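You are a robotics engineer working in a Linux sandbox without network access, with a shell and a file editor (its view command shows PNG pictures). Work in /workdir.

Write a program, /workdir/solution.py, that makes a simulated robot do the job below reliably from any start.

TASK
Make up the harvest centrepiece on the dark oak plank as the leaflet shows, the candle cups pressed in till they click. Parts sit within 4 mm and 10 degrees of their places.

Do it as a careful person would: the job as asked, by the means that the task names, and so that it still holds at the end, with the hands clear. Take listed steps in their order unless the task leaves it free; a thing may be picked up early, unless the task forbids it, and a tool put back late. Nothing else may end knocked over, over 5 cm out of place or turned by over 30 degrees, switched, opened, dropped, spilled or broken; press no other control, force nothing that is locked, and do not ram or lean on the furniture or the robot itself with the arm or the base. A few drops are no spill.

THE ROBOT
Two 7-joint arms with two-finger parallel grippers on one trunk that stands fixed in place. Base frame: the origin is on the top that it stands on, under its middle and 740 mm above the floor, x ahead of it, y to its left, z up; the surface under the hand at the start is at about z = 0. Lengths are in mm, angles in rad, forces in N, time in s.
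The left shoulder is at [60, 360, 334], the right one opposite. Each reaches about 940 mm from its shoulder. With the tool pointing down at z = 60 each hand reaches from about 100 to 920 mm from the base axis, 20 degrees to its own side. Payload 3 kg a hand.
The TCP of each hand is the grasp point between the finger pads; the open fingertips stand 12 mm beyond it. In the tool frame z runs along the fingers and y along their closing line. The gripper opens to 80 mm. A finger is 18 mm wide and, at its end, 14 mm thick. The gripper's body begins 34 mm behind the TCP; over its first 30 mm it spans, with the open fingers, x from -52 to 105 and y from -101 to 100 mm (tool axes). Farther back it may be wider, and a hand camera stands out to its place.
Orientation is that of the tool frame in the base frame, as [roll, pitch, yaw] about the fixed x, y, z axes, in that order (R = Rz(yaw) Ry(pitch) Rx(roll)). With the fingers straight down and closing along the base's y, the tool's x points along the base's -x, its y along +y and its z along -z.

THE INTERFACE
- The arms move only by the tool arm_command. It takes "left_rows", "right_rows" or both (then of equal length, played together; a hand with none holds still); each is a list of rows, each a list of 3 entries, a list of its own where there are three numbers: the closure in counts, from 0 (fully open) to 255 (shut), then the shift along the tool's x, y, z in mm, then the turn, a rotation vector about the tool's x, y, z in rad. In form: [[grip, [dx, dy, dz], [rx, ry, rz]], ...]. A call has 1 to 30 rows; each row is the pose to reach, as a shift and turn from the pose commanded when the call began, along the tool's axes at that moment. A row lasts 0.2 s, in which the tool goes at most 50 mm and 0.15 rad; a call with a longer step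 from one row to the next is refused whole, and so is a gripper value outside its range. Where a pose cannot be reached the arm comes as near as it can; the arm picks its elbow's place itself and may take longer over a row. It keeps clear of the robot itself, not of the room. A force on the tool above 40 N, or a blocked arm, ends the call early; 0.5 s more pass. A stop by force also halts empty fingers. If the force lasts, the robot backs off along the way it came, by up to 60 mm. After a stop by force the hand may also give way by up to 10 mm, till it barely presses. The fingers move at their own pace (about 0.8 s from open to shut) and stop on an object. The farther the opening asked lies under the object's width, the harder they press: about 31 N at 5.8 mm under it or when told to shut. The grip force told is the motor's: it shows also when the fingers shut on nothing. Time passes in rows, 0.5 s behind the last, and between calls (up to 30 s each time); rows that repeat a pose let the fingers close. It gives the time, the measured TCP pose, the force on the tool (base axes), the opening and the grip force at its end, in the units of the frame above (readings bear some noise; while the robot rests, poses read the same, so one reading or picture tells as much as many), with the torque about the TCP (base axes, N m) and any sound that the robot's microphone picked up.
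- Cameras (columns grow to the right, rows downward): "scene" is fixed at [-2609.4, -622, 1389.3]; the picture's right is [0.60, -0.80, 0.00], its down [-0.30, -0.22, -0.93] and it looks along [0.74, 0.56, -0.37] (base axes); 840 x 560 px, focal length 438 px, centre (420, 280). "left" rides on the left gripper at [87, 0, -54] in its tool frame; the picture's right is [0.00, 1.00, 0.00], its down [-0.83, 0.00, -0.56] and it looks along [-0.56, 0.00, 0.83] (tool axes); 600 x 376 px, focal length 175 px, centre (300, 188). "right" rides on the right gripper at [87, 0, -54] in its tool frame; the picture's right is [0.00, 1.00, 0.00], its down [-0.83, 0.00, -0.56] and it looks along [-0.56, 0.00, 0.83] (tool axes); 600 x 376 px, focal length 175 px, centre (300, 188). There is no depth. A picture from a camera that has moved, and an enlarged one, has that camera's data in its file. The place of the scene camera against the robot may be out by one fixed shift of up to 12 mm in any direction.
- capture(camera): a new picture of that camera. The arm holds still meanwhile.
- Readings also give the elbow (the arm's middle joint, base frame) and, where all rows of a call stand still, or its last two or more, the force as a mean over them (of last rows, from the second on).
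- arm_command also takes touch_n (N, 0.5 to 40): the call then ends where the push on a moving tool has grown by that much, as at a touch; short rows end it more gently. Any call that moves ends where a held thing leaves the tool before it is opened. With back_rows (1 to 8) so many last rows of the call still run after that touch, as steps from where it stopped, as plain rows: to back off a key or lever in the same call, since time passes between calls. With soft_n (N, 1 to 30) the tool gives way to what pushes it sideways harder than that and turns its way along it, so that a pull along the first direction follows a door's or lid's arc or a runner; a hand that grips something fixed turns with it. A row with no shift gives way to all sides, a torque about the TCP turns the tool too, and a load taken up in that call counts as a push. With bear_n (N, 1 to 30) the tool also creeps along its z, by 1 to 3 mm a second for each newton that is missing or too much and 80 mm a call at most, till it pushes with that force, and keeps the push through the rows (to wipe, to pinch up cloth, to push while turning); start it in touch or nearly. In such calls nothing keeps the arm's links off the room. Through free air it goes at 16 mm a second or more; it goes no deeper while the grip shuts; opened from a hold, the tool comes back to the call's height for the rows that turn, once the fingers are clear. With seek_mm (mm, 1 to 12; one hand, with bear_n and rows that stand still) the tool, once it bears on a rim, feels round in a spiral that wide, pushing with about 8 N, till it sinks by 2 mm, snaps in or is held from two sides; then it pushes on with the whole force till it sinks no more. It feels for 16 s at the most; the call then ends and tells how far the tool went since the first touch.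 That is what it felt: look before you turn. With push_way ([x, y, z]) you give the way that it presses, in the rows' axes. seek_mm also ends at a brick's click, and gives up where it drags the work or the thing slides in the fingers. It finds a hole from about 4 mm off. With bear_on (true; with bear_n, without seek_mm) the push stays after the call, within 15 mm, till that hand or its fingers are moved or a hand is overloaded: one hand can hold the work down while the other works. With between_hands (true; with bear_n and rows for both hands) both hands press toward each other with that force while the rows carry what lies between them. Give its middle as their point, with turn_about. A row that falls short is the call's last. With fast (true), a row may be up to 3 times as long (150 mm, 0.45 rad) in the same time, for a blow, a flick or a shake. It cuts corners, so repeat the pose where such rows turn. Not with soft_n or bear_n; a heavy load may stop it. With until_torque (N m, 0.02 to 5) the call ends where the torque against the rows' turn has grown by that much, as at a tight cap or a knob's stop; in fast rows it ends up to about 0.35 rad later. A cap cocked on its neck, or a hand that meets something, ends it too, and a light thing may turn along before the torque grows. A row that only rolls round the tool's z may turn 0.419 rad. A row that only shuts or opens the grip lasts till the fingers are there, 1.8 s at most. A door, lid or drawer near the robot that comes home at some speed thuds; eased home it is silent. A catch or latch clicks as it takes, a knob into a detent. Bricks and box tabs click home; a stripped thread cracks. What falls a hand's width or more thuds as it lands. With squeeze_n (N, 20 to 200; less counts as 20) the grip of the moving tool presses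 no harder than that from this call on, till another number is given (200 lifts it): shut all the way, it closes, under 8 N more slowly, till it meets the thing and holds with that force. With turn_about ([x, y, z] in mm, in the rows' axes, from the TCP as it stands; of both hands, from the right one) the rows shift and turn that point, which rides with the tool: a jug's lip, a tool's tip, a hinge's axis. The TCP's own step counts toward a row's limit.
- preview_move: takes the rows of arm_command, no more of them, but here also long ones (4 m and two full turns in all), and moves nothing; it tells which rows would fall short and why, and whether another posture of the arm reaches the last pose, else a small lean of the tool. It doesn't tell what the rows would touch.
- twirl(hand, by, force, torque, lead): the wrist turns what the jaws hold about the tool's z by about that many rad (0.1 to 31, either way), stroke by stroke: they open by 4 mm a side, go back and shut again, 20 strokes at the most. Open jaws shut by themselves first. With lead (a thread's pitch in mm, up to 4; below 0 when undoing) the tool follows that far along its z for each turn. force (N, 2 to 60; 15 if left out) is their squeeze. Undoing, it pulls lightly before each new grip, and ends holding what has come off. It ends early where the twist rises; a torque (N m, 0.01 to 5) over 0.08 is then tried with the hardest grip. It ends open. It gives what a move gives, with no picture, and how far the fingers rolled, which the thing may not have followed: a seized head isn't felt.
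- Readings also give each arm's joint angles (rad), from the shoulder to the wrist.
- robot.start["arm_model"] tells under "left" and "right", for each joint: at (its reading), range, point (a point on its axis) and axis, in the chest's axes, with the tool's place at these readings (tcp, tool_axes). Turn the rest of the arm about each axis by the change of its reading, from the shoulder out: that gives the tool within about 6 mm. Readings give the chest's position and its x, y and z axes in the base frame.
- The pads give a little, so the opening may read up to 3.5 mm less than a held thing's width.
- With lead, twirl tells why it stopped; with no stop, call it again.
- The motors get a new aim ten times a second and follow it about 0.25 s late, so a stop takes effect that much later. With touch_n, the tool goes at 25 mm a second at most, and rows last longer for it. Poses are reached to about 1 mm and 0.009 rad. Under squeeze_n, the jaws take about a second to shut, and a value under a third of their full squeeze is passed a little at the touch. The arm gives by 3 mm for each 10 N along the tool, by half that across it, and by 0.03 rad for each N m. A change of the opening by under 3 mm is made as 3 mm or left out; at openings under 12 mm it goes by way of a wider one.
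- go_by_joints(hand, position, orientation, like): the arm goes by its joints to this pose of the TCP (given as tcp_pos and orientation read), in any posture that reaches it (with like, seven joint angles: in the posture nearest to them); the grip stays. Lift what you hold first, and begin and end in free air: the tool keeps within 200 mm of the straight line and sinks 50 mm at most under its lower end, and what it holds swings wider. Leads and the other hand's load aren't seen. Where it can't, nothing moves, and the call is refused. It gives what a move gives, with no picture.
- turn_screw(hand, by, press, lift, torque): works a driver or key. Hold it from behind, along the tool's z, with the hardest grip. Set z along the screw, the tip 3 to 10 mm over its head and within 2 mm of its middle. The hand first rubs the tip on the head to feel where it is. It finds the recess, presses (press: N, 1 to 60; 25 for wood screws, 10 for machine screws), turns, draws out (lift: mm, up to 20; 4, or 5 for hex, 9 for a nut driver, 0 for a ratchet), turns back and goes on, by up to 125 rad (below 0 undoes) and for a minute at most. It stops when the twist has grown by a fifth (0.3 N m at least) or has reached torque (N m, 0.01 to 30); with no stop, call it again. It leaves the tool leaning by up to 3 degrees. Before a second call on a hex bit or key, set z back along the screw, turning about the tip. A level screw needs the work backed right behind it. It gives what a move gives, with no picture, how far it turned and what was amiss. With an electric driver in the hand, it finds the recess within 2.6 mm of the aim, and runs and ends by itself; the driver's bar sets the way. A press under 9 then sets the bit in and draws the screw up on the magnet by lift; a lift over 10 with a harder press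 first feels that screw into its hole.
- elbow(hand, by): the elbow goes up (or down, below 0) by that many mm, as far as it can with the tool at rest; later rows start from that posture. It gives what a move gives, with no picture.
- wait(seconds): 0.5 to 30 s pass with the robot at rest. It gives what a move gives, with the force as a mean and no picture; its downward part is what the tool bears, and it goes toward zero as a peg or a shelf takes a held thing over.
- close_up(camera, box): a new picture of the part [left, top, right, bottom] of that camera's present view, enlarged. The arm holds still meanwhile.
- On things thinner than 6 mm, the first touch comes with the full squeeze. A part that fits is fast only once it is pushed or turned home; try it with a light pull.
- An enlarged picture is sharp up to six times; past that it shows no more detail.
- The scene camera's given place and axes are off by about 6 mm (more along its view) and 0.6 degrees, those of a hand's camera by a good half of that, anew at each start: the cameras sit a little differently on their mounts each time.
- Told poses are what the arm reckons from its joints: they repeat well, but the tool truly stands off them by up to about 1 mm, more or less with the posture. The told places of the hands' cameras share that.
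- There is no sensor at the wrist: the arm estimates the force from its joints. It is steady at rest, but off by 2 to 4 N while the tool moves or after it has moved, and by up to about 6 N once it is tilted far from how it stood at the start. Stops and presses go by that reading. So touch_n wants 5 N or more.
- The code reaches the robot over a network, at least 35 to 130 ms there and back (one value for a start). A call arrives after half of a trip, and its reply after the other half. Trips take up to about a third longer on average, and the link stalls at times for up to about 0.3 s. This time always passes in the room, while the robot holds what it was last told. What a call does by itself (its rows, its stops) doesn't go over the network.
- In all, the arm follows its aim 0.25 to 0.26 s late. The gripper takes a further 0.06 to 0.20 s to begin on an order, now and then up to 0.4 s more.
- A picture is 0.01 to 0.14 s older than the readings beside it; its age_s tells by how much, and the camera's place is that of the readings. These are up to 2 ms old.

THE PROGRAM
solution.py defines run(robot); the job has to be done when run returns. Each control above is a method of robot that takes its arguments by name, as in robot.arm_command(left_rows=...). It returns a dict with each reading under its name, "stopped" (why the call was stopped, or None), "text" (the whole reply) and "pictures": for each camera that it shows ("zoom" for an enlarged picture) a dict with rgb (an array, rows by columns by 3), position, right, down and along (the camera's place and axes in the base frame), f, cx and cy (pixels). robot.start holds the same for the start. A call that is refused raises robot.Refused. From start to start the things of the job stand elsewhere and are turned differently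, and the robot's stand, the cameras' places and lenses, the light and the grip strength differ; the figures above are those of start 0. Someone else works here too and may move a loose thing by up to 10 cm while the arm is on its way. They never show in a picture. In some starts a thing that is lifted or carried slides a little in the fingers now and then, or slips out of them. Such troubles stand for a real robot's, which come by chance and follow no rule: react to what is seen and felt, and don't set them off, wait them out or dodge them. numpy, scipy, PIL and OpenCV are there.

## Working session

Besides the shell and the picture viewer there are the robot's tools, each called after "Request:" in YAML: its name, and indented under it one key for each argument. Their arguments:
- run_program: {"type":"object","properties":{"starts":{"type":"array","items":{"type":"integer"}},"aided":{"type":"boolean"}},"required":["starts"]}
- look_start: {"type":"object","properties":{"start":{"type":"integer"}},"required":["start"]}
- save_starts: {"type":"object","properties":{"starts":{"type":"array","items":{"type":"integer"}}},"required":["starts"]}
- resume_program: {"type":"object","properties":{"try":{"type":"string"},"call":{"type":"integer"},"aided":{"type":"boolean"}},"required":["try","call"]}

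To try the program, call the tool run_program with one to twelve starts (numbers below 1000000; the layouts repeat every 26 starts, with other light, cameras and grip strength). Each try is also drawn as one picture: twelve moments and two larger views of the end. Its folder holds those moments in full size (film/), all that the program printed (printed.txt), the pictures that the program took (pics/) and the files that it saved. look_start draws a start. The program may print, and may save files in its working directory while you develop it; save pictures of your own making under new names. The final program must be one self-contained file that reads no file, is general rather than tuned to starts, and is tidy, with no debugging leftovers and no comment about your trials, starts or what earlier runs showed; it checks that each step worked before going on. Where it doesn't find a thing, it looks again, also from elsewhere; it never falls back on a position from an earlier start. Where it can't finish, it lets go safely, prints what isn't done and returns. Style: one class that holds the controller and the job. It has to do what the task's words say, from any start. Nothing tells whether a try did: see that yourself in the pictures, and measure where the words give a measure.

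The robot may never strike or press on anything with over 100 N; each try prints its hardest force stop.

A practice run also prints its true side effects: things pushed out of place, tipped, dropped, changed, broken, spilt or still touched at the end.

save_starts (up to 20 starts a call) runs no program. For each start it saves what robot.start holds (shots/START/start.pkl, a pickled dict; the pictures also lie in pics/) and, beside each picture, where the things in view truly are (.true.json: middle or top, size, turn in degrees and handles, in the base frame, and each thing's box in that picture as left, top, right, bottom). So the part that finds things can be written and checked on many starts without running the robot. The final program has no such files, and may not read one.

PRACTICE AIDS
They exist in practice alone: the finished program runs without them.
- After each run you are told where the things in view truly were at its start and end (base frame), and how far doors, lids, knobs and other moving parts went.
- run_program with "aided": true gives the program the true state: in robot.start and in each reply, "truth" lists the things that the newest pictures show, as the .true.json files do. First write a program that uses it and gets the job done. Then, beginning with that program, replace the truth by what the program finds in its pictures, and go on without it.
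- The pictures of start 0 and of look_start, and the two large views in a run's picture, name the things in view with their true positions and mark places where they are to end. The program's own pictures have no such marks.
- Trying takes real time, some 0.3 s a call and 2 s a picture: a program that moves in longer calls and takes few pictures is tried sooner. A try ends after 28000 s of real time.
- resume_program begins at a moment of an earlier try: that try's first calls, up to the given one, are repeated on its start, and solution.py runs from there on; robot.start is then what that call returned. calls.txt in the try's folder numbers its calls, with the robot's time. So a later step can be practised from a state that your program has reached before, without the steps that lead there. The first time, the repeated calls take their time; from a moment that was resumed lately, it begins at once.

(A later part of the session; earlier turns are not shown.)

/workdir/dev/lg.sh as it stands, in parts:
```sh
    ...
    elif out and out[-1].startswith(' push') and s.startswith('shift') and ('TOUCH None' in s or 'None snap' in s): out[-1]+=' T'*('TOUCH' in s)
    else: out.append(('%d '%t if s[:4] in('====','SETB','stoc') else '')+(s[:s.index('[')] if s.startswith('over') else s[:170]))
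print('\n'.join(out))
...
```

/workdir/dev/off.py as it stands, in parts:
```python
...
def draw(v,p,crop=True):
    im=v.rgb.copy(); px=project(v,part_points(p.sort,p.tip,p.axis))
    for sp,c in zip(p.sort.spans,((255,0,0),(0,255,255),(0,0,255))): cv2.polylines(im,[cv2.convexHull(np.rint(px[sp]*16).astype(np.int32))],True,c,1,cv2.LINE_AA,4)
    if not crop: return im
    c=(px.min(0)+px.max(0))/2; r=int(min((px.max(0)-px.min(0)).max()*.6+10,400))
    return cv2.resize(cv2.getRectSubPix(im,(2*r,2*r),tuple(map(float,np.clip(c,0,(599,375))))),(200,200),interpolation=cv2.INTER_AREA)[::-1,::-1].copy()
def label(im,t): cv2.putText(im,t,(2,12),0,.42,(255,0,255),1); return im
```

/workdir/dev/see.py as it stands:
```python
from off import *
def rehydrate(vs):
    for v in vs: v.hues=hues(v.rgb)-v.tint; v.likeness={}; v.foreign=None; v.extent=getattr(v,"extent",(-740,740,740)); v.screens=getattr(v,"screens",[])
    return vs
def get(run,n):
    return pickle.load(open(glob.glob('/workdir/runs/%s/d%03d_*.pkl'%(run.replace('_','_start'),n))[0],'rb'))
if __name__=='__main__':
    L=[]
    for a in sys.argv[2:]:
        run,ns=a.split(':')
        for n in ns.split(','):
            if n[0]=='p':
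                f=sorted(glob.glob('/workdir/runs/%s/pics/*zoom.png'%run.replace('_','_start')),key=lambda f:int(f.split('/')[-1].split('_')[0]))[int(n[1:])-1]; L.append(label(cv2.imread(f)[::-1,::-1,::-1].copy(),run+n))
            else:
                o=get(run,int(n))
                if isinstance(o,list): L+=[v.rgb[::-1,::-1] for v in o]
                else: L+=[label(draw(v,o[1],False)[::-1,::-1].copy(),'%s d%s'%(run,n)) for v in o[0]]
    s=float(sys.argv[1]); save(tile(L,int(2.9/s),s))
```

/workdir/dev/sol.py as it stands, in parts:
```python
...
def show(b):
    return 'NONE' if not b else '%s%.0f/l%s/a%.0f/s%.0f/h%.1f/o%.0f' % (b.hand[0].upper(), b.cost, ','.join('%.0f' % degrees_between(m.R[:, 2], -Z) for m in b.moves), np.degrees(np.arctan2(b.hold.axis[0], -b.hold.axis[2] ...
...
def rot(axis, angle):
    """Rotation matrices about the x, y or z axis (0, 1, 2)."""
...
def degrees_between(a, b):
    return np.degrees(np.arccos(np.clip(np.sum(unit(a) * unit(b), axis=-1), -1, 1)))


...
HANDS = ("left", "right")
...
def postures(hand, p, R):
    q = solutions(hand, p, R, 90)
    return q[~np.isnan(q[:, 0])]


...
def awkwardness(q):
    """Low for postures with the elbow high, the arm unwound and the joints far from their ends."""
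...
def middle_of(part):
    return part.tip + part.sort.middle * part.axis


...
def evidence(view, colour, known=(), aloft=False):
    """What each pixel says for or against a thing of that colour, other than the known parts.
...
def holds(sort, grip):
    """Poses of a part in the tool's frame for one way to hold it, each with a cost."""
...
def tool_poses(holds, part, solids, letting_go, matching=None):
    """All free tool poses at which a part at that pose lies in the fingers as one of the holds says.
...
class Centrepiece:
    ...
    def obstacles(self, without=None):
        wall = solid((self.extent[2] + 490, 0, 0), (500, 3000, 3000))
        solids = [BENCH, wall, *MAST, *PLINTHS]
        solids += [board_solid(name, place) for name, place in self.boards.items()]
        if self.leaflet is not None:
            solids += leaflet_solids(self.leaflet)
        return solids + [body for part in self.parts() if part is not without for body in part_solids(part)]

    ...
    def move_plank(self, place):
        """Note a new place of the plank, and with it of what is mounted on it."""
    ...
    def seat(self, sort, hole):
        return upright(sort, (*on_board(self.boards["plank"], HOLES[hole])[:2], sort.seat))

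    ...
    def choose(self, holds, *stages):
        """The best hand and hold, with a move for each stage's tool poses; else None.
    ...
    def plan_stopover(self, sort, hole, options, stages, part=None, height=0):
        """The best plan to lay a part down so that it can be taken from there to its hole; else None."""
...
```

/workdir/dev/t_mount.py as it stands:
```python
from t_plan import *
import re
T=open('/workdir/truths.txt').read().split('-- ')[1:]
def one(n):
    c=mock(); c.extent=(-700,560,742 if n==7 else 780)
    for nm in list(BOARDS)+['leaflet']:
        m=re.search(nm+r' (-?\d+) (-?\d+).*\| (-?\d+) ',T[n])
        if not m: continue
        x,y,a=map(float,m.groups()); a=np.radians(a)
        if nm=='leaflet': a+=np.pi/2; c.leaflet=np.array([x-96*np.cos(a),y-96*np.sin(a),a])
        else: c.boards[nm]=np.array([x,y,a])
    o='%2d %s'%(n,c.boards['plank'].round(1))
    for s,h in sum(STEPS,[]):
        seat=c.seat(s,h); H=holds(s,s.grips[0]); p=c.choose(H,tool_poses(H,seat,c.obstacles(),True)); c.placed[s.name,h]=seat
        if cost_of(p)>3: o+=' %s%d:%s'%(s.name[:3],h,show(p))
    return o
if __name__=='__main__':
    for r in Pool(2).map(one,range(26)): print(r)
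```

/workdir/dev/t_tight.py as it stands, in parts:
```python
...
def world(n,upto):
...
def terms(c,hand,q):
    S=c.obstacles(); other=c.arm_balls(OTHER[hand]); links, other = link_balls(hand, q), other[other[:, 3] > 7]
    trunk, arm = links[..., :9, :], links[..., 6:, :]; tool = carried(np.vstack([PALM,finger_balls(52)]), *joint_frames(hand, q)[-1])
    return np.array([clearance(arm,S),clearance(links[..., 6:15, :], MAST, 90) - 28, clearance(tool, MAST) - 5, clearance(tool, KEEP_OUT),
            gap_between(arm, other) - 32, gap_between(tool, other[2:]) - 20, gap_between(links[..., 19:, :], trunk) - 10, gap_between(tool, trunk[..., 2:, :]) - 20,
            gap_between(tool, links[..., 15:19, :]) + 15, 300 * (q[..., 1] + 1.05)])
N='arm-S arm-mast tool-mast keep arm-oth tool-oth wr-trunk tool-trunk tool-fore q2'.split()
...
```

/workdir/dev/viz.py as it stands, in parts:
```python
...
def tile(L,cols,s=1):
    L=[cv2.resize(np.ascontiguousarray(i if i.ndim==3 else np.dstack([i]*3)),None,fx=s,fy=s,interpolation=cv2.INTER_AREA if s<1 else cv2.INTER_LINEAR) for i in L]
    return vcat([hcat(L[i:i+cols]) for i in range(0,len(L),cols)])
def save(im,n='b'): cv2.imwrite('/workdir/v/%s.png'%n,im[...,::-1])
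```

```bash
cd /workdir/dev && cat > t_36.py <<'EOF'
from t_tight import *
c,s=world(10,5); c.extent=(-730,525,780)
for place in ([248.5,-129.4,.34],[237.3,-99.1,.34],[236.5,-95.4,.34],[283,-117,.34],[270,-100,.34]):
    c.move_plank(np.array(place)); seat=c.seat(s,5); print(seat.tip)
    for g in s.grips[:1]:
        H=holds(s,g); w=tool_poses(H,seat,c.obstacles(),True)
        print(show(c.choose(H,tool_poses(H,seat,c.obstacles(),True))))
        seen=set(); r=[]
        for k in np.argsort(w.risk):
            if w.twin[k] in seen: continue
            seen.add(w.twin[k]); hd=H[w.number[k]]
            for hand in HANDS:
                q=postures(hand,w.p[k],w.R[k])
                if len(q):
                    G=terms(c,hand,q); sc=np.minimum(G.min(0),25)-awkwardness(q); b=sc.argmax()
                    r.append((sc[b],hand,'a%.0f lean %.0f toward %.0f gap %.0f %s awk %.1f risk %.1f'%(np.degrees(np.arctan2(hd.axis[0],-hd.axis[2])),degrees_between(w.R[k][:,2],-Z),np.degrees(np.arctan2(-w.R[k][1,2],-w.R[k][0,2])),G[:,b].min(),N[G[:,b].argmin()],awkwardness(q[b]),w.risk[k])+str(q[b])))
        for x in sorted(r,reverse=True)[:8]: print(x[1:])
        print(len(seen),'twins')
EOF
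python3 t_36.py | head -80
```

```text
[ 140.66 -199.37   23.  ]
NONE
('right', 'a0 lean 0 toward -180 gap 25 keep awk 2.1 risk 3.9[ 0.6   0.13  0.87  2.97  2.23 -0.13  0.8 ]')
('left', 'a56 lean 56 toward -20 gap -9 keep awk 0.9 risk 5.1[0.98 0.88 0.26 1.58 0.5  1.43 0.61]')
('left', 'a-56 lean 56 toward -20 gap -9 keep awk 0.9 risk 5.1[ 0.91  0.89  0.35  1.59  0.43  1.41 -2.49]')
('right', 'a56 lean 56 toward -20 gap -9 keep awk 1.0 risk 5.1[0.37 0.16 0.13 2.94 0.82 0.99 0.05]')
('right', 'a-56 lean 56 toward -20 gap -9 keep awk 1.0 risk 5.1[ 0.59  0.16 -0.07  2.94  0.85  1.01 -3.11]')
('right', 'a72 lean 72 toward -30 gap -19 keep awk 0.7 risk 3.6[ 0.4   0.38 -0.07  2.83  0.87  1.23 -0.07]')
('left', 'a72 lean 72 toward -30 gap -19 keep awk 1.3 risk 3.6[0.99 1.16 0.28 1.16 0.46 1.87 0.61]')
('right', 'a-8 lean 8 toward -60 gap -18 keep awk 2.9 risk 4.2[-0.15  0.12  0.75  2.97 -2.49 -0.09  0.98]')
30 twins
[ 129.46 -169.07   23.  ]
NONE
('right', 'a0 lean 0 toward -180 gap 30 arm-S awk 1.9 risk 3.9[ 0.38  0.22  1.16  2.93  2.11 -0.24  0.98]')
('right', 'a-8 lean 8 toward -60 gap 11 keep awk 2.1 risk 4.2[ 0.13  0.12  0.58  2.95 -2.3  -0.09  0.92]')
('right', 'a-8 lean 8 toward -70 gap 11 wr-trunk awk 4.5 risk 4.0[ 0.24  0.13  0.67  2.88 -2.75 -0.1   1.73]')
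('left', 'a-56 lean 56 toward -20 gap 4 keep awk 0.8 risk 5.1[ 0.93  0.8   0.31  1.74  0.49  1.36 -2.55]')
('left', 'a56 lean 56 toward -20 gap 4 keep awk 0.8 risk 5.1[0.88 0.81 0.36 1.74 0.45 1.35 0.61]')
('right', 'a56 lean 56 toward -20 gap 4 keep awk 0.9 risk 5.1[0.63 0.17 0.01 2.92 0.96 1.   0.05]')
('right', 'a-56 lean 56 toward -20 gap 4 keep awk 1.0 risk 5.1[ 0.25  0.18  0.37  2.93  0.91  0.95 -3.05]')
('left', 'a0 lean 0 toward -180 gap 3 arm-oth awk 0.5 risk 3.9[ 1.16  0.46  0.26  2.26 -0.26  0.45  0.05]')
62 twins
[ 128.66 -165.37   23.  ]
L5/l0/a0/s0/h0.0/o12/w46
('right', 'a0 lean 0 toward -180 gap 27 arm-S awk 1.8 risk 3.9[ 0.49  0.22  1.06  2.92  2.11 -0.22  0.98]')
('right', 'a-8 lean 8 toward -60 gap 14 keep awk 1.9 risk 4.2[ 0.14  0.12  0.57  2.96 -2.24 -0.09  0.86]')
('right', 'a-8 lean 8 toward -70 gap 16 wr-trunk awk 4.4 risk 4.0[ 0.28  0.13  0.63  2.87 -2.74 -0.1   1.73]')
('left', 'a0 lean 0 toward -180 gap 7 arm-oth awk 0.5 risk 3.9[ 1.17  0.46  0.25  2.27 -0.26  0.44  0.05]')
('left', 'a-56 lean 56 toward -20 gap 7 keep awk 0.8 risk 5.1[ 0.92  0.8   0.32  1.76  0.48  1.35 -2.55]')
('left', 'a56 lean 56 toward -20 gap 7 keep awk 0.8 risk 5.1[1.   0.78 0.23 1.75 0.54 1.38 0.55]')
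('right', 'a56 lean 56 toward -20 gap 7 keep awk 0.9 risk 5.1[ 0.67  0.17 -0.01  2.91  0.98  1.01  0.05]')
('right', 'a-56 lean 56 toward -20 gap 7 keep awk 0.9 risk 5.1[ 0.28  0.18  0.35  2.92  0.92  0.95 -3.05]')
63 twins
[ 175.16 -186.97   23.  ]
L5/l48/a48/s0/h0.6/o12/w46
('right', 'a-56 lean 56 toward -20 gap 27 keep awk 0.6 risk 5.1[ 0.41  0.21  0.07  2.84  0.77  1.03 -3.05]')
('right', 'a56 lean 56 toward -20 gap 27 keep awk 0.6 risk 5.1[0.25 0.21 0.22 2.85 0.74 1.01 0.11]')
('left', 'a-56 lean 56 toward -20 gap 27 keep awk 0.9 risk 5.1[ 0.93  0.88  0.26  1.57  0.46  1.47 -2.55]')
('left', 'a56 lean 56 toward -20 gap 27 keep awk 0.9 risk 5.1[0.89 0.89 0.31 1.57 0.42 1.45 0.61]')
('right', 'a0 lean 0 toward -180 gap 36 arm-S awk 1.8 risk 3.9[ 0.23  0.22  1.06  2.91  2.11 -0.23  0.73]')
('right', 'a72 lean 72 toward -30 gap 16 keep awk 0.5 risk 3.6[ 0.35  0.4  -0.04  2.74  0.84  1.27 -0.01]')
('left', 'a72 lean 72 toward -30 gap 16 keep awk 1.3 risk 3.6[0.91 1.19 0.33 1.13 0.38 1.9  0.61]')
('right', 'a64 lean 64 toward -30 gap 15 keep awk 0.6 risk 3.2[0.22 0.29 0.12 2.82 0.84 1.11 0.05]')
79 twins
[ 162.16 -169.97   23.  ]
L4/l0/a0/s0/h0.1/o12/w46
('right', 'a-56 lean 56 toward -20 gap 26 keep awk 0.7 risk 5.1[ 0.5   0.2   0.06  2.85  0.85  1.03 -3.05]')
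('right', 'a56 lean 56 toward -20 gap 26 keep awk 0.7 risk 5.1[0.32 0.21 0.23 2.85 0.82 1.   0.11]')
('left', 'a-56 lean 56 toward -20 gap 26 keep awk 0.8 risk 5.1[ 0.88  0.84  0.31  1.67  0.44  1.41 -2.55]')
('left', 'a56 lean 56 toward -20 gap 26 keep awk 0.8 risk 5.1[0.96 0.82 0.22 1.67 0.5  1.43 0.55]')
('right', 'a0 lean 0 toward -180 gap 33 arm-S awk 1.6 risk 3.9[ 0.38  0.25  1.01  2.89  2.07 -0.24  0.86]')
('right', 'a-8 lean 8 toward -70 gap 24 keep awk 1.7 risk 4.0[ 0.04  0.12  0.52  2.96 -2.1  -0.09  0.73]')
('right', 'a72 lean 72 toward -30 gap 17 keep awk 0.6 risk 3.6[ 0.38  0.4  -0.    2.76  0.91  1.25 -0.01]')
('left', 'a72 lean 72 toward -30 gap 17 keep awk 1.2 risk 3.6[0.95 1.1  0.26 1.29 0.44 1.85 0.55]')
85 twins
```

```bash
cd /workdir && sh dev/lg.sh 025_30 | awk '/===== green/{f=1} f' | cut -c1-190 | head -70
```

```text
Traceback (most recent call last):
  File "<stdin>", line 14, in <module>
ValueError: substring not found
```

```bash
cd /workdir && sh dev/lg.sh 025_37 | awk '/===== heather/{f=1} f' | cut -c1-190 | head -70;  sh dev/lg.sh 025_27 | awk '/===== heather/{f=1} f' | cut -c1-190 | head -30
```

```text
645 ===== heather posy 1 t 434.7 cpu 91.77
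examine heather posy [493.55 -187.56 9.83] [0.92 0.86 1.18] tilt 81.88 fit 0.62 8
direct 0 R4/l18,64/a64/s0/h0.1/o18/w15
check 40 2.92 0.67
shut 14.8 17.5 [0.3 0.2 -0.11] [1.05 1.22 0.32]
over R3/l64/a64/s0/h0.1/o12/w15 
measured heather posy [-0.36 -1.82 -0.34] 4.42 fit 0.44 open 14.8 sep 116 9
 push 2.5/-1 1.5/-1 1.0/2
verify heather posy [-1.79 -2.05 2.19] 4.73 fit 0.53 10
775 ===== heather posy 3 t 560.3 cpu 104.29
NO ROUTE left 35 [-0.32 0.92 1.72 2.6 -1.08 1.1 -0.94] [-0.08 -0.77 1.99 2.21 0.83 0.48 -2.8]
NO ROUTE left 50 [-0.32 0.92 1.72 2.6 -1.08 1.1 -0.94] [-0.08 -0.77 1.99 2.21 0.83 0.48 -2.8]
SWING left None None [-0.54 1.22 2.13 2.2 -1.17 0.52 -1.48] [-0.14 -0.19 0. 0.03 0.31 -0.17 -0.18]
SWING left None None [-0.76 1.53 2.54 1.81 -1.27 -0.06 -2.02] [-0.27 -0.33 -0.27 -0.28 -0.53 -0.39 0.92]
NO ROUTE left 35 [-0.1 -0.73 2.01 2.21 0.77 0.46 -2.77] [0.46 0.92 0.89 1.79 -0.46 0.69 1.98]
NO ROUTE left 50 [-0.1 -0.73 2.01 2.21 0.77 0.46 -2.77] [0.46 0.92 0.89 1.79 -0.46 0.69 1.98]
NO ROUTE left 20 [-0.1 -0.73 2.01 2.21 0.77 0.46 -2.77] [0.46 0.92 0.89 1.79 -0.46 0.69 1.98]
SWING left None None [-0.5 1.47 2.64 2.78 0.62 2.07 -3.3] [2.75 -2.76 -2.97 -0.05 0.05 0.25 -0.33]
REFUSED left it found no way there; nothing moved [0.94 0.09 0.68 2.1 0.68 1.59 -3.18] [0.79 0.18 0.82 2.07 0.67 1.54 -3.15]
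examine heather posy [74.47 -201.34 9.58] [-0.16 0.51 0.13] tilt 82.01 fit 0.62 11
shove left [204.08 -195.39 16.24] [-70. 0.47 0.]
SHORT left [-70. 0.47 0.] [26. -0.37 0.3] own 443.39 other 45.19 33.93 plinth 40.33 mast 60.0 joint 0.64
shoved [-43.88 0.49 -0.14] [1.8 0.3 -1.2]
989 ===== heather posy 3 t 680.9 cpu 151.8
1008 stock 12
extent (np.float64(-480.0), np.float64(775.0), np.float64(775.0))
NO ROUTE left 35 [0.75 0.52 0.39 1.88 0.27 0.78 1.41] [-0.11 -0.73 2.04 2.18 0.7 0.47 -2.68]
NO ROUTE left 50 [0.75 0.52 0.39 1.88 0.27 0.78 1.41] [-0.11 -0.73 2.04 2.18 0.7 0.47 -2.68]
NO ROUTE left 20 [0.75 0.52 0.39 1.88 0.27 0.78 1.41] [-0.11 -0.73 2.04 2.18 0.7 0.47 -2.68]
NO ROUTE left 35 [0.75 0.52 0.39 1.88 0.27 0.78 1.41] [0.17 -0.77 1.89 2.34 0.87 0.49 -2.74]
NO ROUTE left 50 [0.75 0.52 0.39 1.88 0.27 0.78 1.41] [0.17 -0.77 1.89 2.34 0.87 0.49 -2.74]
NO ROUTE left 20 [0.75 0.52 0.39 1.88 0.27 0.78 1.41] [0.17 -0.77 1.89 2.34 0.87 0.49 -2.74]
NO ROUTE left 35 [0.75 0.52 0.39 1.88 0.27 0.78 1.41] [0.15 -0.75 1.95 2.36 -0.19 0.54 -1.31]
NO ROUTE left 50 [0.75 0.52 0.39 1.88 0.27 0.78 1.41] [0.15 -0.75 1.95 2.36 -0.19 0.54 -1.31]
NO ROUTE left 20 [0.75 0.52 0.39 1.88 0.27 0.78 1.41] [0.15 -0.75 1.95 2.36 -0.19 0.54 -1.31]
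NO ROUTE left 35 [0.75 0.52 0.39 1.88 0.27 0.78 1.41] [0.38 -0.58 1.66 2.39 0.87 0.49 -3.3]
NO ROUTE left 50 [0.75 0.52 0.39 1.88 0.27 0.78 1.41] [0.38 -0.58 1.66 2.39 0.87 0.49 -3.3]
NO ROUTE left 20 [0.75 0.52 0.39 1.88 0.27 0.78 1.41] [0.38 -0.58 1.66 2.39 0.87 0.49 -3.3]
NO ROUTE left 35 [0.75 0.52 0.39 1.88 0.27 0.78 1.41] [-0.01 -0.74 1.91 2.03 0.59 0.68 -2.55]
NO ROUTE left 50 [0.75 0.52 0.39 1.88 0.27 0.78 1.41] [-0.01 -0.74 1.91 2.03 0.59 0.68 -2.55]
NO ROUTE left 20 [0.75 0.52 0.39 1.88 0.27 0.78 1.41] [-0.01 -0.74 1.91 2.03 0.59 0.68 -2.55]
NO ROUTE left 35 [0.75 0.52 0.39 1.88 0.27 0.78 1.41] [0.13 -0.92 1.72 2.22 0.75 0.82 -2.24]
NO ROUTE left 50 [0.75 0.52 0.39 1.88 0.27 0.78 1.41] [0.13 -0.92 1.72 2.22 0.75 0.82 -2.24]
NO ROUTE left 20 [0.75 0.52 0.39 1.88 0.27 0.78 1.41] [0.13 -0.92 1.72 2.22 0.75 0.82 -2.24]
NO ROUTE left 35 [0.75 0.52 0.39 1.88 0.27 0.78 1.41] [0.24 -0.82 1.57 2.13 0.55 0.97 -2.12]
NO ROUTE left 50 [0.75 0.52 0.39 1.88 0.27 0.78 1.41] [0.24 -0.82 1.57 2.13 0.55 0.97 -2.12]
NO ROUTE left 20 [0.75 0.52 0.39 1.88 0.27 0.78 1.41] [0.24 -0.82 1.57 2.13 0.55 0.97 -2.12]
NO ROUTE left 35 [0.75 0.52 0.39 1.88 0.27 0.78 1.41] [0.05 -0.79 1.72 2. 0.62 1.48 -0.63]
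NO ROUTE left 50 [0.75 0.52 0.39 1.88 0.27 0.78 1.41] [0.05 -0.79 1.72 2. 0.62 1.48 -0.63]
NO ROUTE left 20 [0.75 0.52 0.39 1.88 0.27 0.78 1.41] [0.05 -0.79 1.72 2. 0.62 1.48 -0.63]
NO ROUTE right 35 [-0.79 -0.6 -0. 2.2 -0. 1.55 -0.79] [1.28 0.08 1.29 2.75 -0.09 1.42 0.05]
NO ROUTE right 50 [-0.79 -0.6 -0. 2.2 -0. 1.55 -0.79] [1.28 0.08 1.29 2.75 -0.09 1.42 0.05]
NO ROUTE right 20 [-0.79 -0.6 -0. 2.2 -0. 1.55 -0.79] [1.28 0.08 1.29 2.75 -0.09 1.42 0.05]
NO ROUTE right 35 [-0.79 -0.6 -0. 2.2 -0. 1.55 -0.79] [1.56 -0.04 0.69 2.69 0.14 1.27 0.05]
NO ROUTE right 50 [-0.79 -0.6 -0. 2.2 -0. 1.55 -0.79] [1.56 -0.04 0.69 2.69 0.14 1.27 0.05]
examine heather posy [50.43 -206.08 10.02] [-0.85 0.37 0.69] tilt 82.68 fit 0.65 13
shove left [180.06 -204.38 20.94] [-70. 0.58 0.]
shoved [-69.76 1.08 0.76] [0.9 2.1 -0.1]
1529 ===== heather posy 3 t 867.5 cpu 359.86
1550 stock 14
extent (np.float64(-480.0), np.float64(775.0), np.float64(780.0))
NO ROUTE left 35 [0.84 0.29 0.33 2.15 0.16 1.03 0.56] [0.05 -0.93 1.73 2.15 0.96 0.69 0.24]
NO ROUTE left 50 [0.84 0.29 0.33 2.15 0.16 1.03 0.56] [0.05 -0.93 1.73 2.15 0.96 0.69 0.24]
NO ROUTE left 20 [0.84 0.29 0.33 2.15 0.16 1.03 0.56] [0.05 -0.93 1.73 2.15 0.96 0.69 0.24]
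NO ROUTE left 35 [0.84 0.29 0.33 2.15 0.16 1.03 0.56] [-0.2 -0.77 2.02 1.92 0.59 1.33 -0.57]
NO ROUTE left 50 [0.84 0.29 0.33 2.15 0.16 1.03 0.56] [-0.2 -0.77 2.02 1.92 0.59 1.33 -0.57]
NO ROUTE left 20 [0.84 0.29 0.33 2.15 0.16 1.03 0.56] [-0.2 -0.77 2.02 1.92 0.59 1.33 -0.57]
NO ROUTE left 35 [0.84 0.29 0.33 2.15 0.16 1.03 0.56] [0.15 -0.63 1.95 2.38 1.13 0.37 -3.48]
NO ROUTE left 50 [0.84 0.29 0.33 2.15 0.16 1.03 0.56] [0.15 -0.63 1.95 2.38 1.13 0.37 -3.48]
NO ROUTE left 20 [0.84 0.29 0.33 2.15 0.16 1.03 0.56] [0.15 -0.63 1.95 2.38 1.13 0.37 -3.48]
789 ===== heather posy 1 t 517.7 cpu 139.9
NO ROUTE left 35 [0.52 0.19 0.73 2.52 -0.26 0.22 0.07] [-0.8 -0.6 0. 2.2 0. 1.55 -0.8]
NO ROUTE left 50 [0.52 0.19 0.73 2.52 -0.26 0.22 0.07] [-0.8 -0.6 0. 2.2 0. 1.55 -0.8]
NO ROUTE left 20 [0.52 0.19 0.73 2.52 -0.26 0.22 0.07] [-0.8 -0.6 0. 2.2 0. 1.55 -0.8]
examine heather posy [565.86 -378.18 9.28] [0.05 0.71 1.04] tilt 82.43 fit 0.63 8
direct 0 R3/l18,64/a64/s0/h0.1/o18/w15
check 40 2.56 0.73
shut 14.8 16.0 [-0.34 0.13 -0.16] [2.37 -0.48 -0.71]
over R2/l64/a64/s0/h0.1/o12/w15 
measured heather posy [1.78 -0.64 -1.23] 1.69 fit 0.63 open 14.8 sep 72 9
 push 2.5/3 2.5/5
verify heather posy [-0.72 -0.16 0.73] 2.02 fit 0.56 10
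977 ===== heather posy 3 t 639.2 cpu 164.91
examine heather posy [225.98 -431.66 9.07] [0.45 0.25 0.24] tilt 83.84 fit 0.61 11
1000 SETBACK the fingers cannot get at the heather posy
1000 ===== heather posy 3 t 657.9 cpu 173.47
1021 stock 12
extent (np.float64(-730.0), np.float64(530.0), np.float64(780.0))
examine heather posy [226.16 -431.6 9.09] [0.17 0.34 0.83] tilt 83.16 fit 0.62 13
1091 SETBACK the fingers cannot get at the heather posy
1091 ===== heather posy 3 t 723.0 cpu 201.22
1113 stock 14
extent (np.float64(-730.0), np.float64(530.0), np.float64(780.0))
examine heather posy [226.26 -431.59 9.15] [0.34 0.33 0.9] tilt 83.13 fit 0.62 15
1211 SETBACK the fingers cannot get at the heather posy
1211 ===== heather posy 3 t 788.9 cpu 231.19
1234 stock 16
extent (np.float64(-730.0), np.float64(530.0), np.float64(780.0))
examine heather posy [225.96 -431.78 9.35] [-0.43 0.21 0.11] tilt 83.76 fit 0.61 17
1315 SETBACK the fingers cannot get at the heather posy
```

```bash
cd /workdir && sed -i "s/(s\[:s.index('\[')\] if s.startswith('over') else/(s.split('[')[0] if s.startswith('over') else/" dev/lg.sh && sh dev/lg.sh 025_30 | awk '/===== green/{f=1} f' | cut -c1-190 | head -50; head -c 1500 runs/025_start30/calls.txt
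```

```text
1811 ===== green gourd 7 t 1415.7 cpu 229.16
examine green gourd [347.86 -414.1 22.66] [1.34 1.13 0.21] tilt 141.12 fit 0.79 32
direct 0 NONE
stopover 0 R13/l48,33/a-96/s0/h0.1/o18/w44
check 116 0.54 0.71
shut 42.5 15.8 [0.04 0.47 0.14] [-0.55 -1.43 0.84]
shift right [-0. -0. -10.] TOUCH None [-1. -0.2 0.9]
laid [419.96 89.75 5.95] 64.73 [-1. -0.2 0.9]
1898 ===== green gourd 7 t 1480.4 cpu 238.38
examine green gourd [421.81 55.86 23.1] [1.94 4.09 -0.78] tilt 58.13 fit 0.74 33
direct 0 R5/l50,8/a-8/s0/h0.0/o18/w44
check 120 0.59 0.72
shut 42.8 16.1 [0.29 0.24 -0.2] [-1.47 -1.96 -1.79]
over R3/l8/a-8/s0/h0.0/o12/w44 
measured green gourd [3.9 2.96 -7.19] 6.78 fit 0.04 open 42.8 sep 116 34
NO TIP
measured green gourd [1.12 0.89 -1.01] 1.05 fit -0.01 open 42.8 sep 77 35
NO TIP
measured green gourd [-3.75 -0.37 -2.17] 4.76 fit 0.26 open 42.8 sep 86 36
over NONE None
over NONE None
over NONE None
over NONE None
2076 SETBACK the green gourd can be neither mounted nor laid down as it is held
2076 ===== green gourd 7 t 1619.3 cpu 254.87
2116 stock 37
extent (np.float64(-480.0), np.float64(780.0), np.float64(775.0))
over NONE None
over NONE None
over NONE None
over NONE None
2130 SETBACK the green gourd can be neither mounted nor laid down as it is held
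2130 ===== green gourd 7 t 1653.1 cpu 262.67
2169 stock 38
extent (np.float64(-480.0), np.float64(780.0), np.float64(780.0))
over NONE None
over NONE None
over NONE None
over NONE None
2189 SETBACK the green gourd can be neither mounted nor laid down as it is held
2189 ===== green gourd 7 t 1687.8 cpu 271.07
2230 stock 39
extent (np.float64(-480.0), np.float64(780.0), np.float64(775.0))
over NONE None
over NONE None
over NONE None
over NONE None
2257 SETBACK the green gourd can be neither mounted nor laid down as it is held
2257 ===== green gourd 7 t 1722.6 cpu 279.5
2294 stock 40
1 1.0 s arm_command
2 2.4 s arm_command
3 5.4 s go_by_joints
4 7.3 s go_by_joints
5 7.4 s close_up
6 9.4 s go_by_joints
7 9.5 s close_up
8 11.5 s go_by_joints
9 11.6 s close_up
10 14.0 s go_by_joints
11 14.1 s close_up
12 15.6 s go_by_joints
13 15.7 s close_up
14 17.6 s go_by_joints
15 20.3 s go_by_joints
16 20.4 s close_up
17 21.8 s go_by_joints
18 21.9 s close_up
19 23.1 s go_by_joints
20 23.2 s close_up
21 24.9 s go_by_joints
22 25.0 s close_up
23 26.3 s go_by_joints
24 26.4 s close_up
25 30.3 s go_by_joints
26 34.2 s go_by_joints
27 35.3 s wait
28 35.4 s close_up
29 37.5 s go_by_joints
30 38.6 s wait
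31 38.7 s close_up
32 41.3 s go_by_joints
33 42.4 s wait
34 42.5 s close_up
35 44.7 s go_by_joints
36 45.8 s wait
37 45.9 s close_up
38 48.7 s go_by_joints
39 51.9 s go_by_joints
40 54.3 s go_by_joints
41 55.4 s wait
42 55.5 s close_up
43 63.3 s go_by_joints
44 64.4 s wait
45 64.5 s close_up
46 68.0 s go_by_joints
47 69.1 s wait
48 69.2 s close_up
49 71.6 s go_by_joints
50 72.7 s wait
51 72.8 s close_up
52 105.0 s go_by_joints
53 107.9 s go_by_joints
54 110.0 s go_by_joints
55 111.1 s wait
56 111.2 s close_up
57 113.9 s go_by_joints
58 115.0 s wait
59 115.1 s close_up
60 116.4 s go_by_joints
61 118.8 s go_by_joints
62 119.9 s wait
63 120.0 s close_up
64 125.8 s go_by_joints
65 131.8 s arm_command
66 135.6 s go_by_joints
67 137.0 s arm_command
68 138.1 s wait
69 138.1 s close_up
70 139.2 s arm_command
71 144.2 s arm_command
72 146.0 s arm_command
73 147.8 s arm_command
74 149.
```

```bash
cd /workdir/dev && python3 see.py .48 025_30:33,p120,34,35,36
```

```text
(no output)
```

View /workdir/v/b.png

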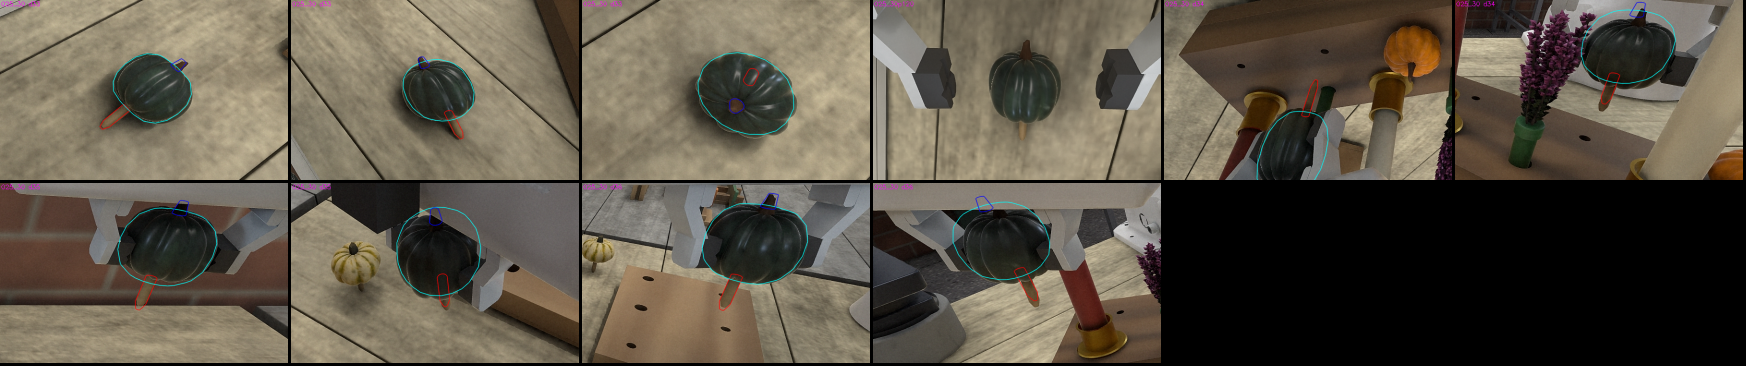

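```bash
cd /workdir/dev && cat > t_30.py <<'EOF'
from see import *
L=[]
for n in (34,35,36):
    vs,f=get('025_30',n); rehydrate(vs); print(n,f.tip,f.axis,degrees_between(f.axis,Z),[v.p-f.tip for v in vs])
    for v in vs:
        e=evidence(v,'green',(),True); e2=evidence(v,'pick',(),True)
        L+=[draw(v,f,False)[::-1,::-1].copy(),(np.dstack([e2,e,e])*127+128).astype(np.uint8)[::-1,::-1].copy()]
save(tile(L,4,.75))
EOF
python3 t_30.py
```

```text
34 [254.82 190.87  73.27] [ 0.05 -0.11  0.99] 6.700147257585603 [array([-57.44, 335.58, 155.8 ]), array([ 203.25, -175.32,  120.29])]
35 [ 524.01 -139.    155.95] [ 0.02 -0.01  1.  ] 1.3804097253139087 [array([-261.84,  222.49,  168.2 ]), array([153.62, 127.24, 222.8 ])]
36 [328.39  13.26 158.46] [-0.02 -0.08  1.  ] 4.628115199887085 [array([ 48.58, 255.17, 129.6 ]), array([ 326.55, -119.48,  166.79])]
```

View /workdir/v/b.png

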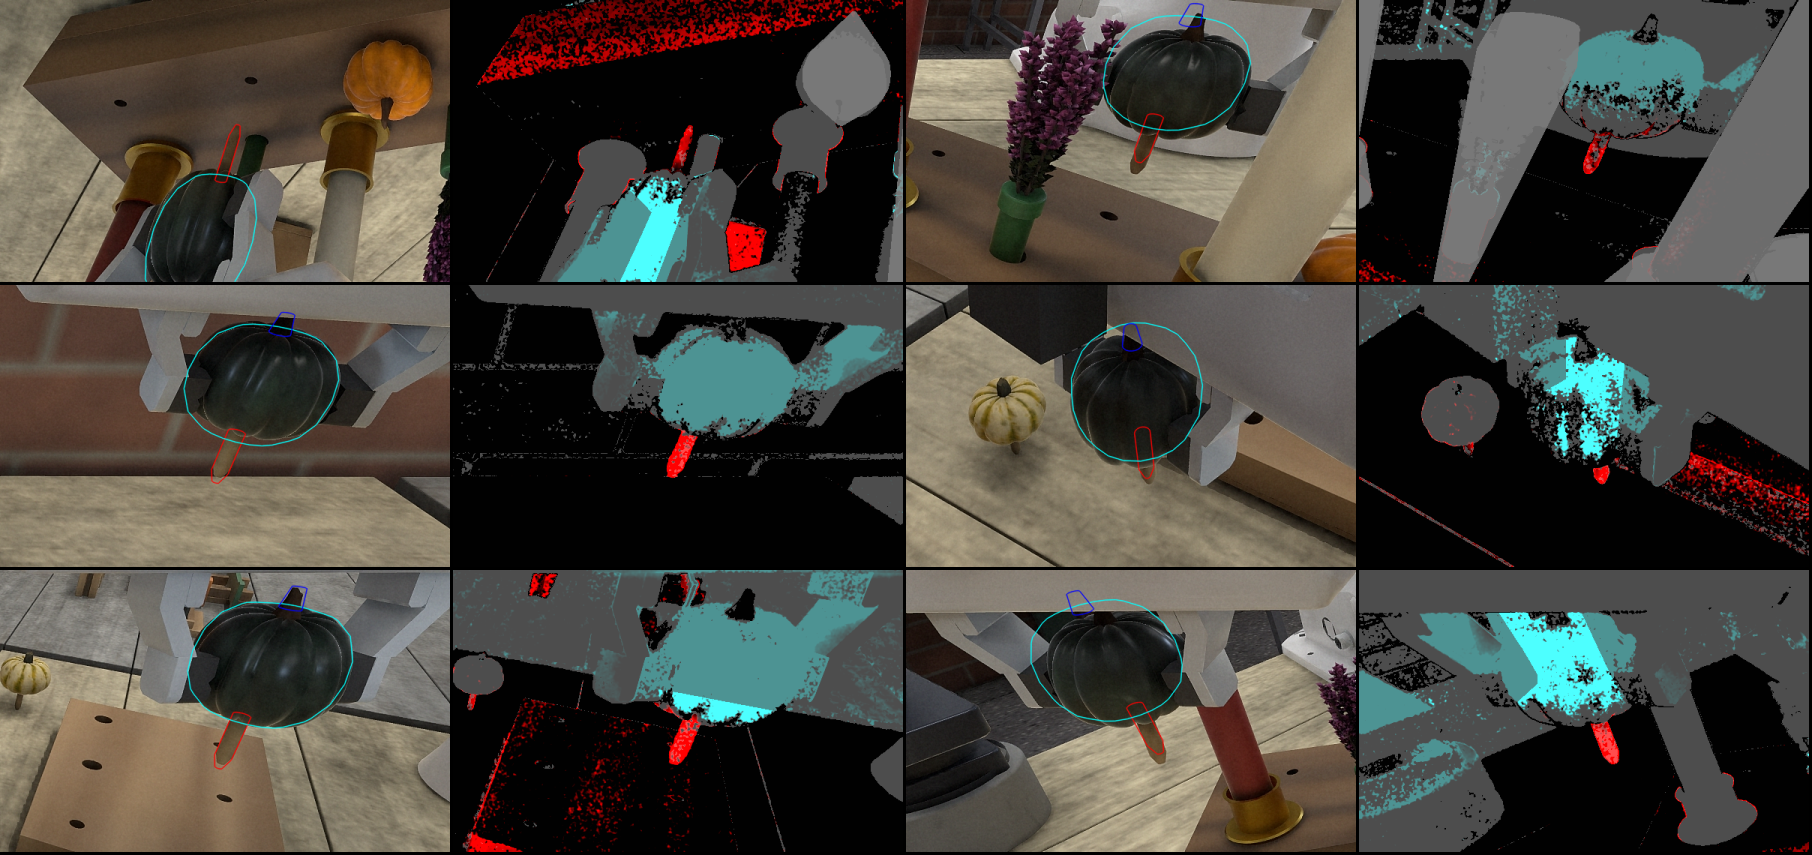

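```bash
cd /workdir/dev && grep -n "END\|calib" ../runs/025_start30/log.txt; cat ../runs/025_start30/printed.txt | sort | uniq -c; cat > t_30b.py <<'EOF'
from t_tight import *
c,s=world(4,7); c.extent=(-480,780,775); print(c.boards)
H=holds(s,s.grips[0])
for h in H:
    a=np.degrees(np.arctan2(h.axis[0],-h.axis[2]))
    if abs(a)<30 and h.cost<.01:
        for sk in (0,.03,-.03,.08):
            hh=SimpleNamespace(**vars(h)); m=middle_of(h); hh.axis=rot(0,sk)@h.axis; hh.tip=m-s.middle*hh.axis
            c.held['right']=hh; c.state['right_opening']=42.8
            print(round(a),sk,show(c.choose([hh],tool_poses([hh],c.seat(s,7),c.obstacles(),True))),show(c.plan_stopover(s,7,[hh],[])))
EOF
python3 t_30b.py
```

```text
4:[  47] calib 8 69 0.34 [308.28 193.17   3.94] [-0.9   0.32  1.99] [3.38 0.17 4.1 ]
327:[2629] END 1957.5 cpu 331.96 [307.72 195.24   3.94]
     10 Looking again: the green gourd can be neither mounted nor laid down as it is held.
      1 Not done: the green gourd in hole 8, the striped gourd in hole 9.
      1 While letting go: the green gourd can be neither mounted nor laid down as it is held.
{'plank': array([309.  , 193.  ,  -2.34]), 'gourd block': array([ 325.  , -185.  ,   -1.57]), 'candle block': array([294.  , 494.  ,  -1.61])}
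24 0 NONE NONE
24 0.03 NONE NONE
24 -0.03 NONE NONE
24 0.08 NONE NONE
16 0 NONE NONE
16 0.03 NONE NONE
16 -0.03 NONE NONE
16 0.08 NONE NONE
8 0 NONE NONE
8 0.03 NONE NONE
8 -0.03 NONE NONE
8 0.08 NONE NONE
0 0 R4/l0/a0/s0/h0.0/o12/w44 NONE
0 0.03 R3/l2/a0/s2/h0.0/o12/w44 NONE
0 -0.03 R5/l2/a0/s-2/h0.0/o12/w44 NONE
0 0.08 R4/l5/a0/s5/h0.0/o12/w44 NONE
-8 0 R3/l8/a-8/s0/h0.0/o12/w44 R15/l57/a-8/s0/h0.0/o12/w44
-8 0.03 R4/l8/a-8/s2/h0.0/o12/w44 R15/l57/a-8/s2/h0.0/o12/w44
-8 -0.03 R3/l8/a-8/s-2/h0.0/o12/w44 R15/l57/a-8/s-2/h0.0/o12/w44
-8 0.08 R5/l9/a-8/s5/h0.0/o12/w44 NONE
-16 0 NONE R12/l49/a-16/s0/h0.0/o12/w44
-16 0.03 NONE R12/l49/a-16/s2/h0.0/o12/w44
-16 -0.03 R5/l16/a-16/s-2/h0.0/o12/w44 R12/l49/a-16/s-2/h0.0/o12/w44
-16 0.08 NONE R12/l48/a-16/s4/h0.0/o12/w44
-24 0 NONE R11/l41/a-24/s0/h0.0/o12/w44
-24 0.03 NONE R11/l41/a-24/s2/h0.0/o12/w44
-24 -0.03 NONE R11/l41/a-24/s-2/h0.0/o12/w44
-24 0.08 NONE R11/l41/a-24/s4/h0.0/o12/w44
```

```bash
cd /workdir && grep -H "measured green" runs/*/log.txt | sed 's/runs.//;s/_start/_/;s/.log.txt:\[ *[0-9]*\] measured green gourd//' ; ls dev/*.py | tr '\n' ' '; cat dev/off.py
```

```text
017_36 [ 1.27 -0.16 -0.56] 1.19 fit 0.1 open 41.1 11
018_29 [-0.16 -0.35 -0.09] 0.47 fit 0.08 open 42.6 sep 52 40
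019_24 [ 0.68 -0.74 -0.97] 7.76 fit -0.02 open 42.4 sep 55 33
019_33 [-0.29  0.28 -1.01] 5.6 fit 0.14 open 42.3 sep 54 33
019_39 [ 1.17 -1.6   0.01] 19.47 fit -0.24 open 42.0 sep 53 31
019_39 [ 15.57   3.39 -24.4 ] 48.67 fit -0.25 open 42.7 sep 54 33
019_39 [-10.23   3.37 -41.53] 69.41 fit -0.21 open 41.6 sep 54 38
019_39 [ 45.98   1.32 -78.34] 26.89 fit 0.0 open 42.0 sep 53 43
019_39 [ 17.5    2.12 -22.32] 47.99 fit -0.28 open 42.3 sep 54 47
019_46 [-32.9   -5.33 -44.89] 68.03 fit 0.02 open 41.7 sep 104 36
019_46 [ 1.75 -0.79 -2.72] 10.1 fit 0.44 open 42.3 sep 125 40
019_46 [ 1.47 -0.87  1.82] 4.03 fit 0.17 open 41.6 sep 115 41
019_48 [-0.33 -0.87 -0.29] 2.47 fit 0.16 open 43.2 sep 103 36
019_49 [-0.48  0.54 -0.86] 1.17 fit 0.19 open 42.6 sep 53 32
025_12 [-82.59  37.56 -54.82] 107.32 fit -0.07 open 42.8 sep 71 33
025_12 [-35.93  -0.04 -78.96] 66.68 fit -0.46 open 42.8 sep 94 34
025_12 [ 0.41  0.27 -0.75] 0.52 fit 0.27 open 42.8 sep 53 35
025_26 [-4.4  -0.98 -1.13] 2.63 fit 0.39 open 40.5 sep 46 35
025_26 [3.61 0.28 1.41] 1.52 fit 0.07 open 40.5 sep 67 36
025_28 [-0.24  0.98 -1.43] 1.06 fit 0.17 open 40.6 sep 54 34
025_30 [ 3.9   2.96 -7.19] 6.78 fit 0.04 open 42.8 sep 116 34
025_30 [ 1.12  0.89 -1.01] 1.05 fit -0.01 open 42.8 sep 77 35
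025_30 [-3.75 -0.37 -2.17] 4.76 fit 0.26 open 42.8 sep 86 36
025_39 [ 2.79  2.81 -1.59] 3.73 fit 0.51 open 42.0 sep 44 36
025_39 [ 0.88  0.93 -0.27] 2.08 fit 0.33 open 42.0 sep 53 37
025_48 [ 0.05 -0.45 -2.08] 2.51 fit 0.5 open 43.2 sep 52 33
dev/base.py dev/collect.py dev/dbg.py dev/ed.py dev/ex.py dev/exp1.py dev/exp2.py dev/exp3.py dev/kin.py dev/leaf.py dev/mont.py dev/off.py dev/order.py dev/probe.py dev/rect.py dev/see.py dev/show.py dev/sol.py dev/sol0.py dev/t2.py dev/t3.py dev/t_12.py dev/t_30.py dev/t_30b.py dev/t_36.py dev/t_col.py dev/t_ext.py dev/t_fit.py dev/t_gr.py dev/t_holes.py dev/t_m.py dev/t_mount.py dev/t_pick.py dev/t_plan.py dev/t_probe.py dev/t_probe2.py dev/t_probe3.py dev/t_prof.py dev/t_prof2.py dev/t_ref.py dev/t_slide.py dev/t_survey.py dev/t_tall.py dev/t_tight.py dev/t_wall.py dev/t_watch.py dev/t_why.py dev/viz.py import os; os.environ['OMP_NUM_THREADS']='1'; os.environ['OPENBLAS_NUM_THREADS']='1'
from sol import *; from viz import *
import glob
cv2.setNumThreads(1)
SORTS={s.name:s for s in [CUP,POSY,TALL,SHORT]+GOURDS}
def load(f):
    d=pickle.load(open(f,'rb')); n=len(d['S'])//2
    tint={h:np.median(hues(d['S'][i].rgb),(1,2),keepdims=True) for h,i in (('left',n-1),('right',-1))}
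    B={};paper=[]
    for t in d['T']:
        nm=t['name'].replace('oak ',''); ce=np.array(t['centre']); a=np.radians(t['yaw'])
        if nm in BOARDS: B[nm]=np.array([ce[0],ce[1],a])
        elif 'leaflet' in nm: a+=np.pi/2; d['leaflet']=np.array([ce[0]-96*np.cos(a),ce[1]-96*np.sin(a),a]); paper=leaflet_solids(d['leaflet'])
    d['B']=B
    for v in d['S']+d['C']+[v for _,vs in d['V'] for v in vs]:
        v.hues=hues(v.rgb)-tint[v.hand]; v.likeness={}; v.boards=[board_solid(*x) for x in B.items()]; v.paper=paper
        v.robot=np.vstack([link_balls(h,REST)[:6] for h in HANDS])
    return d
def draw(v,p,crop=True):
    im=v.rgb.copy(); px=project(v,part_points(p.sort,p.tip,p.axis))
    for sp,c in zip(p.sort.spans,((255,0,0),(0,255,255),(0,0,255))): cv2.polylines(im,[cv2.convexHull(np.rint(px[sp]*16).astype(np.int32))],True,c,1,cv2.LINE_AA,4)
    if not crop: return im
    c=(px.min(0)+px.max(0))/2; r=int(min((px.max(0)-px.min(0)).max()*.6+10,400))
    return cv2.resize(cv2.getRectSubPix(im,(2*r,2*r),tuple(map(float,np.clip(c,0,(599,375))))),(200,200),interpolation=cv2.INTER_AREA)[::-1,::-1].copy()
def label(im,t): cv2.putText(im,t,(2,12),0,.42,(255,0,255),1); return im
```

```bash
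cd /workdir/dev && cat > t_g.py <<'EOF'
from see import *
import re
def cases(name,runs='02[5-9]'):
    for f in sorted(glob.glob('/workdir/runs/%s_*/log.txt'%runs)):
        for l in open(f):
            if 'measured '+name in l: yield f.split('/')[3].replace('_start','_'),int(l.split()[-1]),l
if __name__=='__main__':
    L=[]
    for r,n,l in cases('green'):
        if r=='025_30' and n>34: continue
        vs,f=get(r,n); rehydrate(vs)
        for v in vs:
            a,b,w=v.hues
            L+=[label(draw(v,f,False)[::-1,::-1].copy(),'%s %d'%(r,n)),np.clip(np.dstack([a*500+128,w*50+190,b*400+128]),0,255).astype(np.uint8)[::-1,::-1].copy()]
    save(tile(L,8,.38))
EOF
python3 t_g.py
```

```text
(no output)
```

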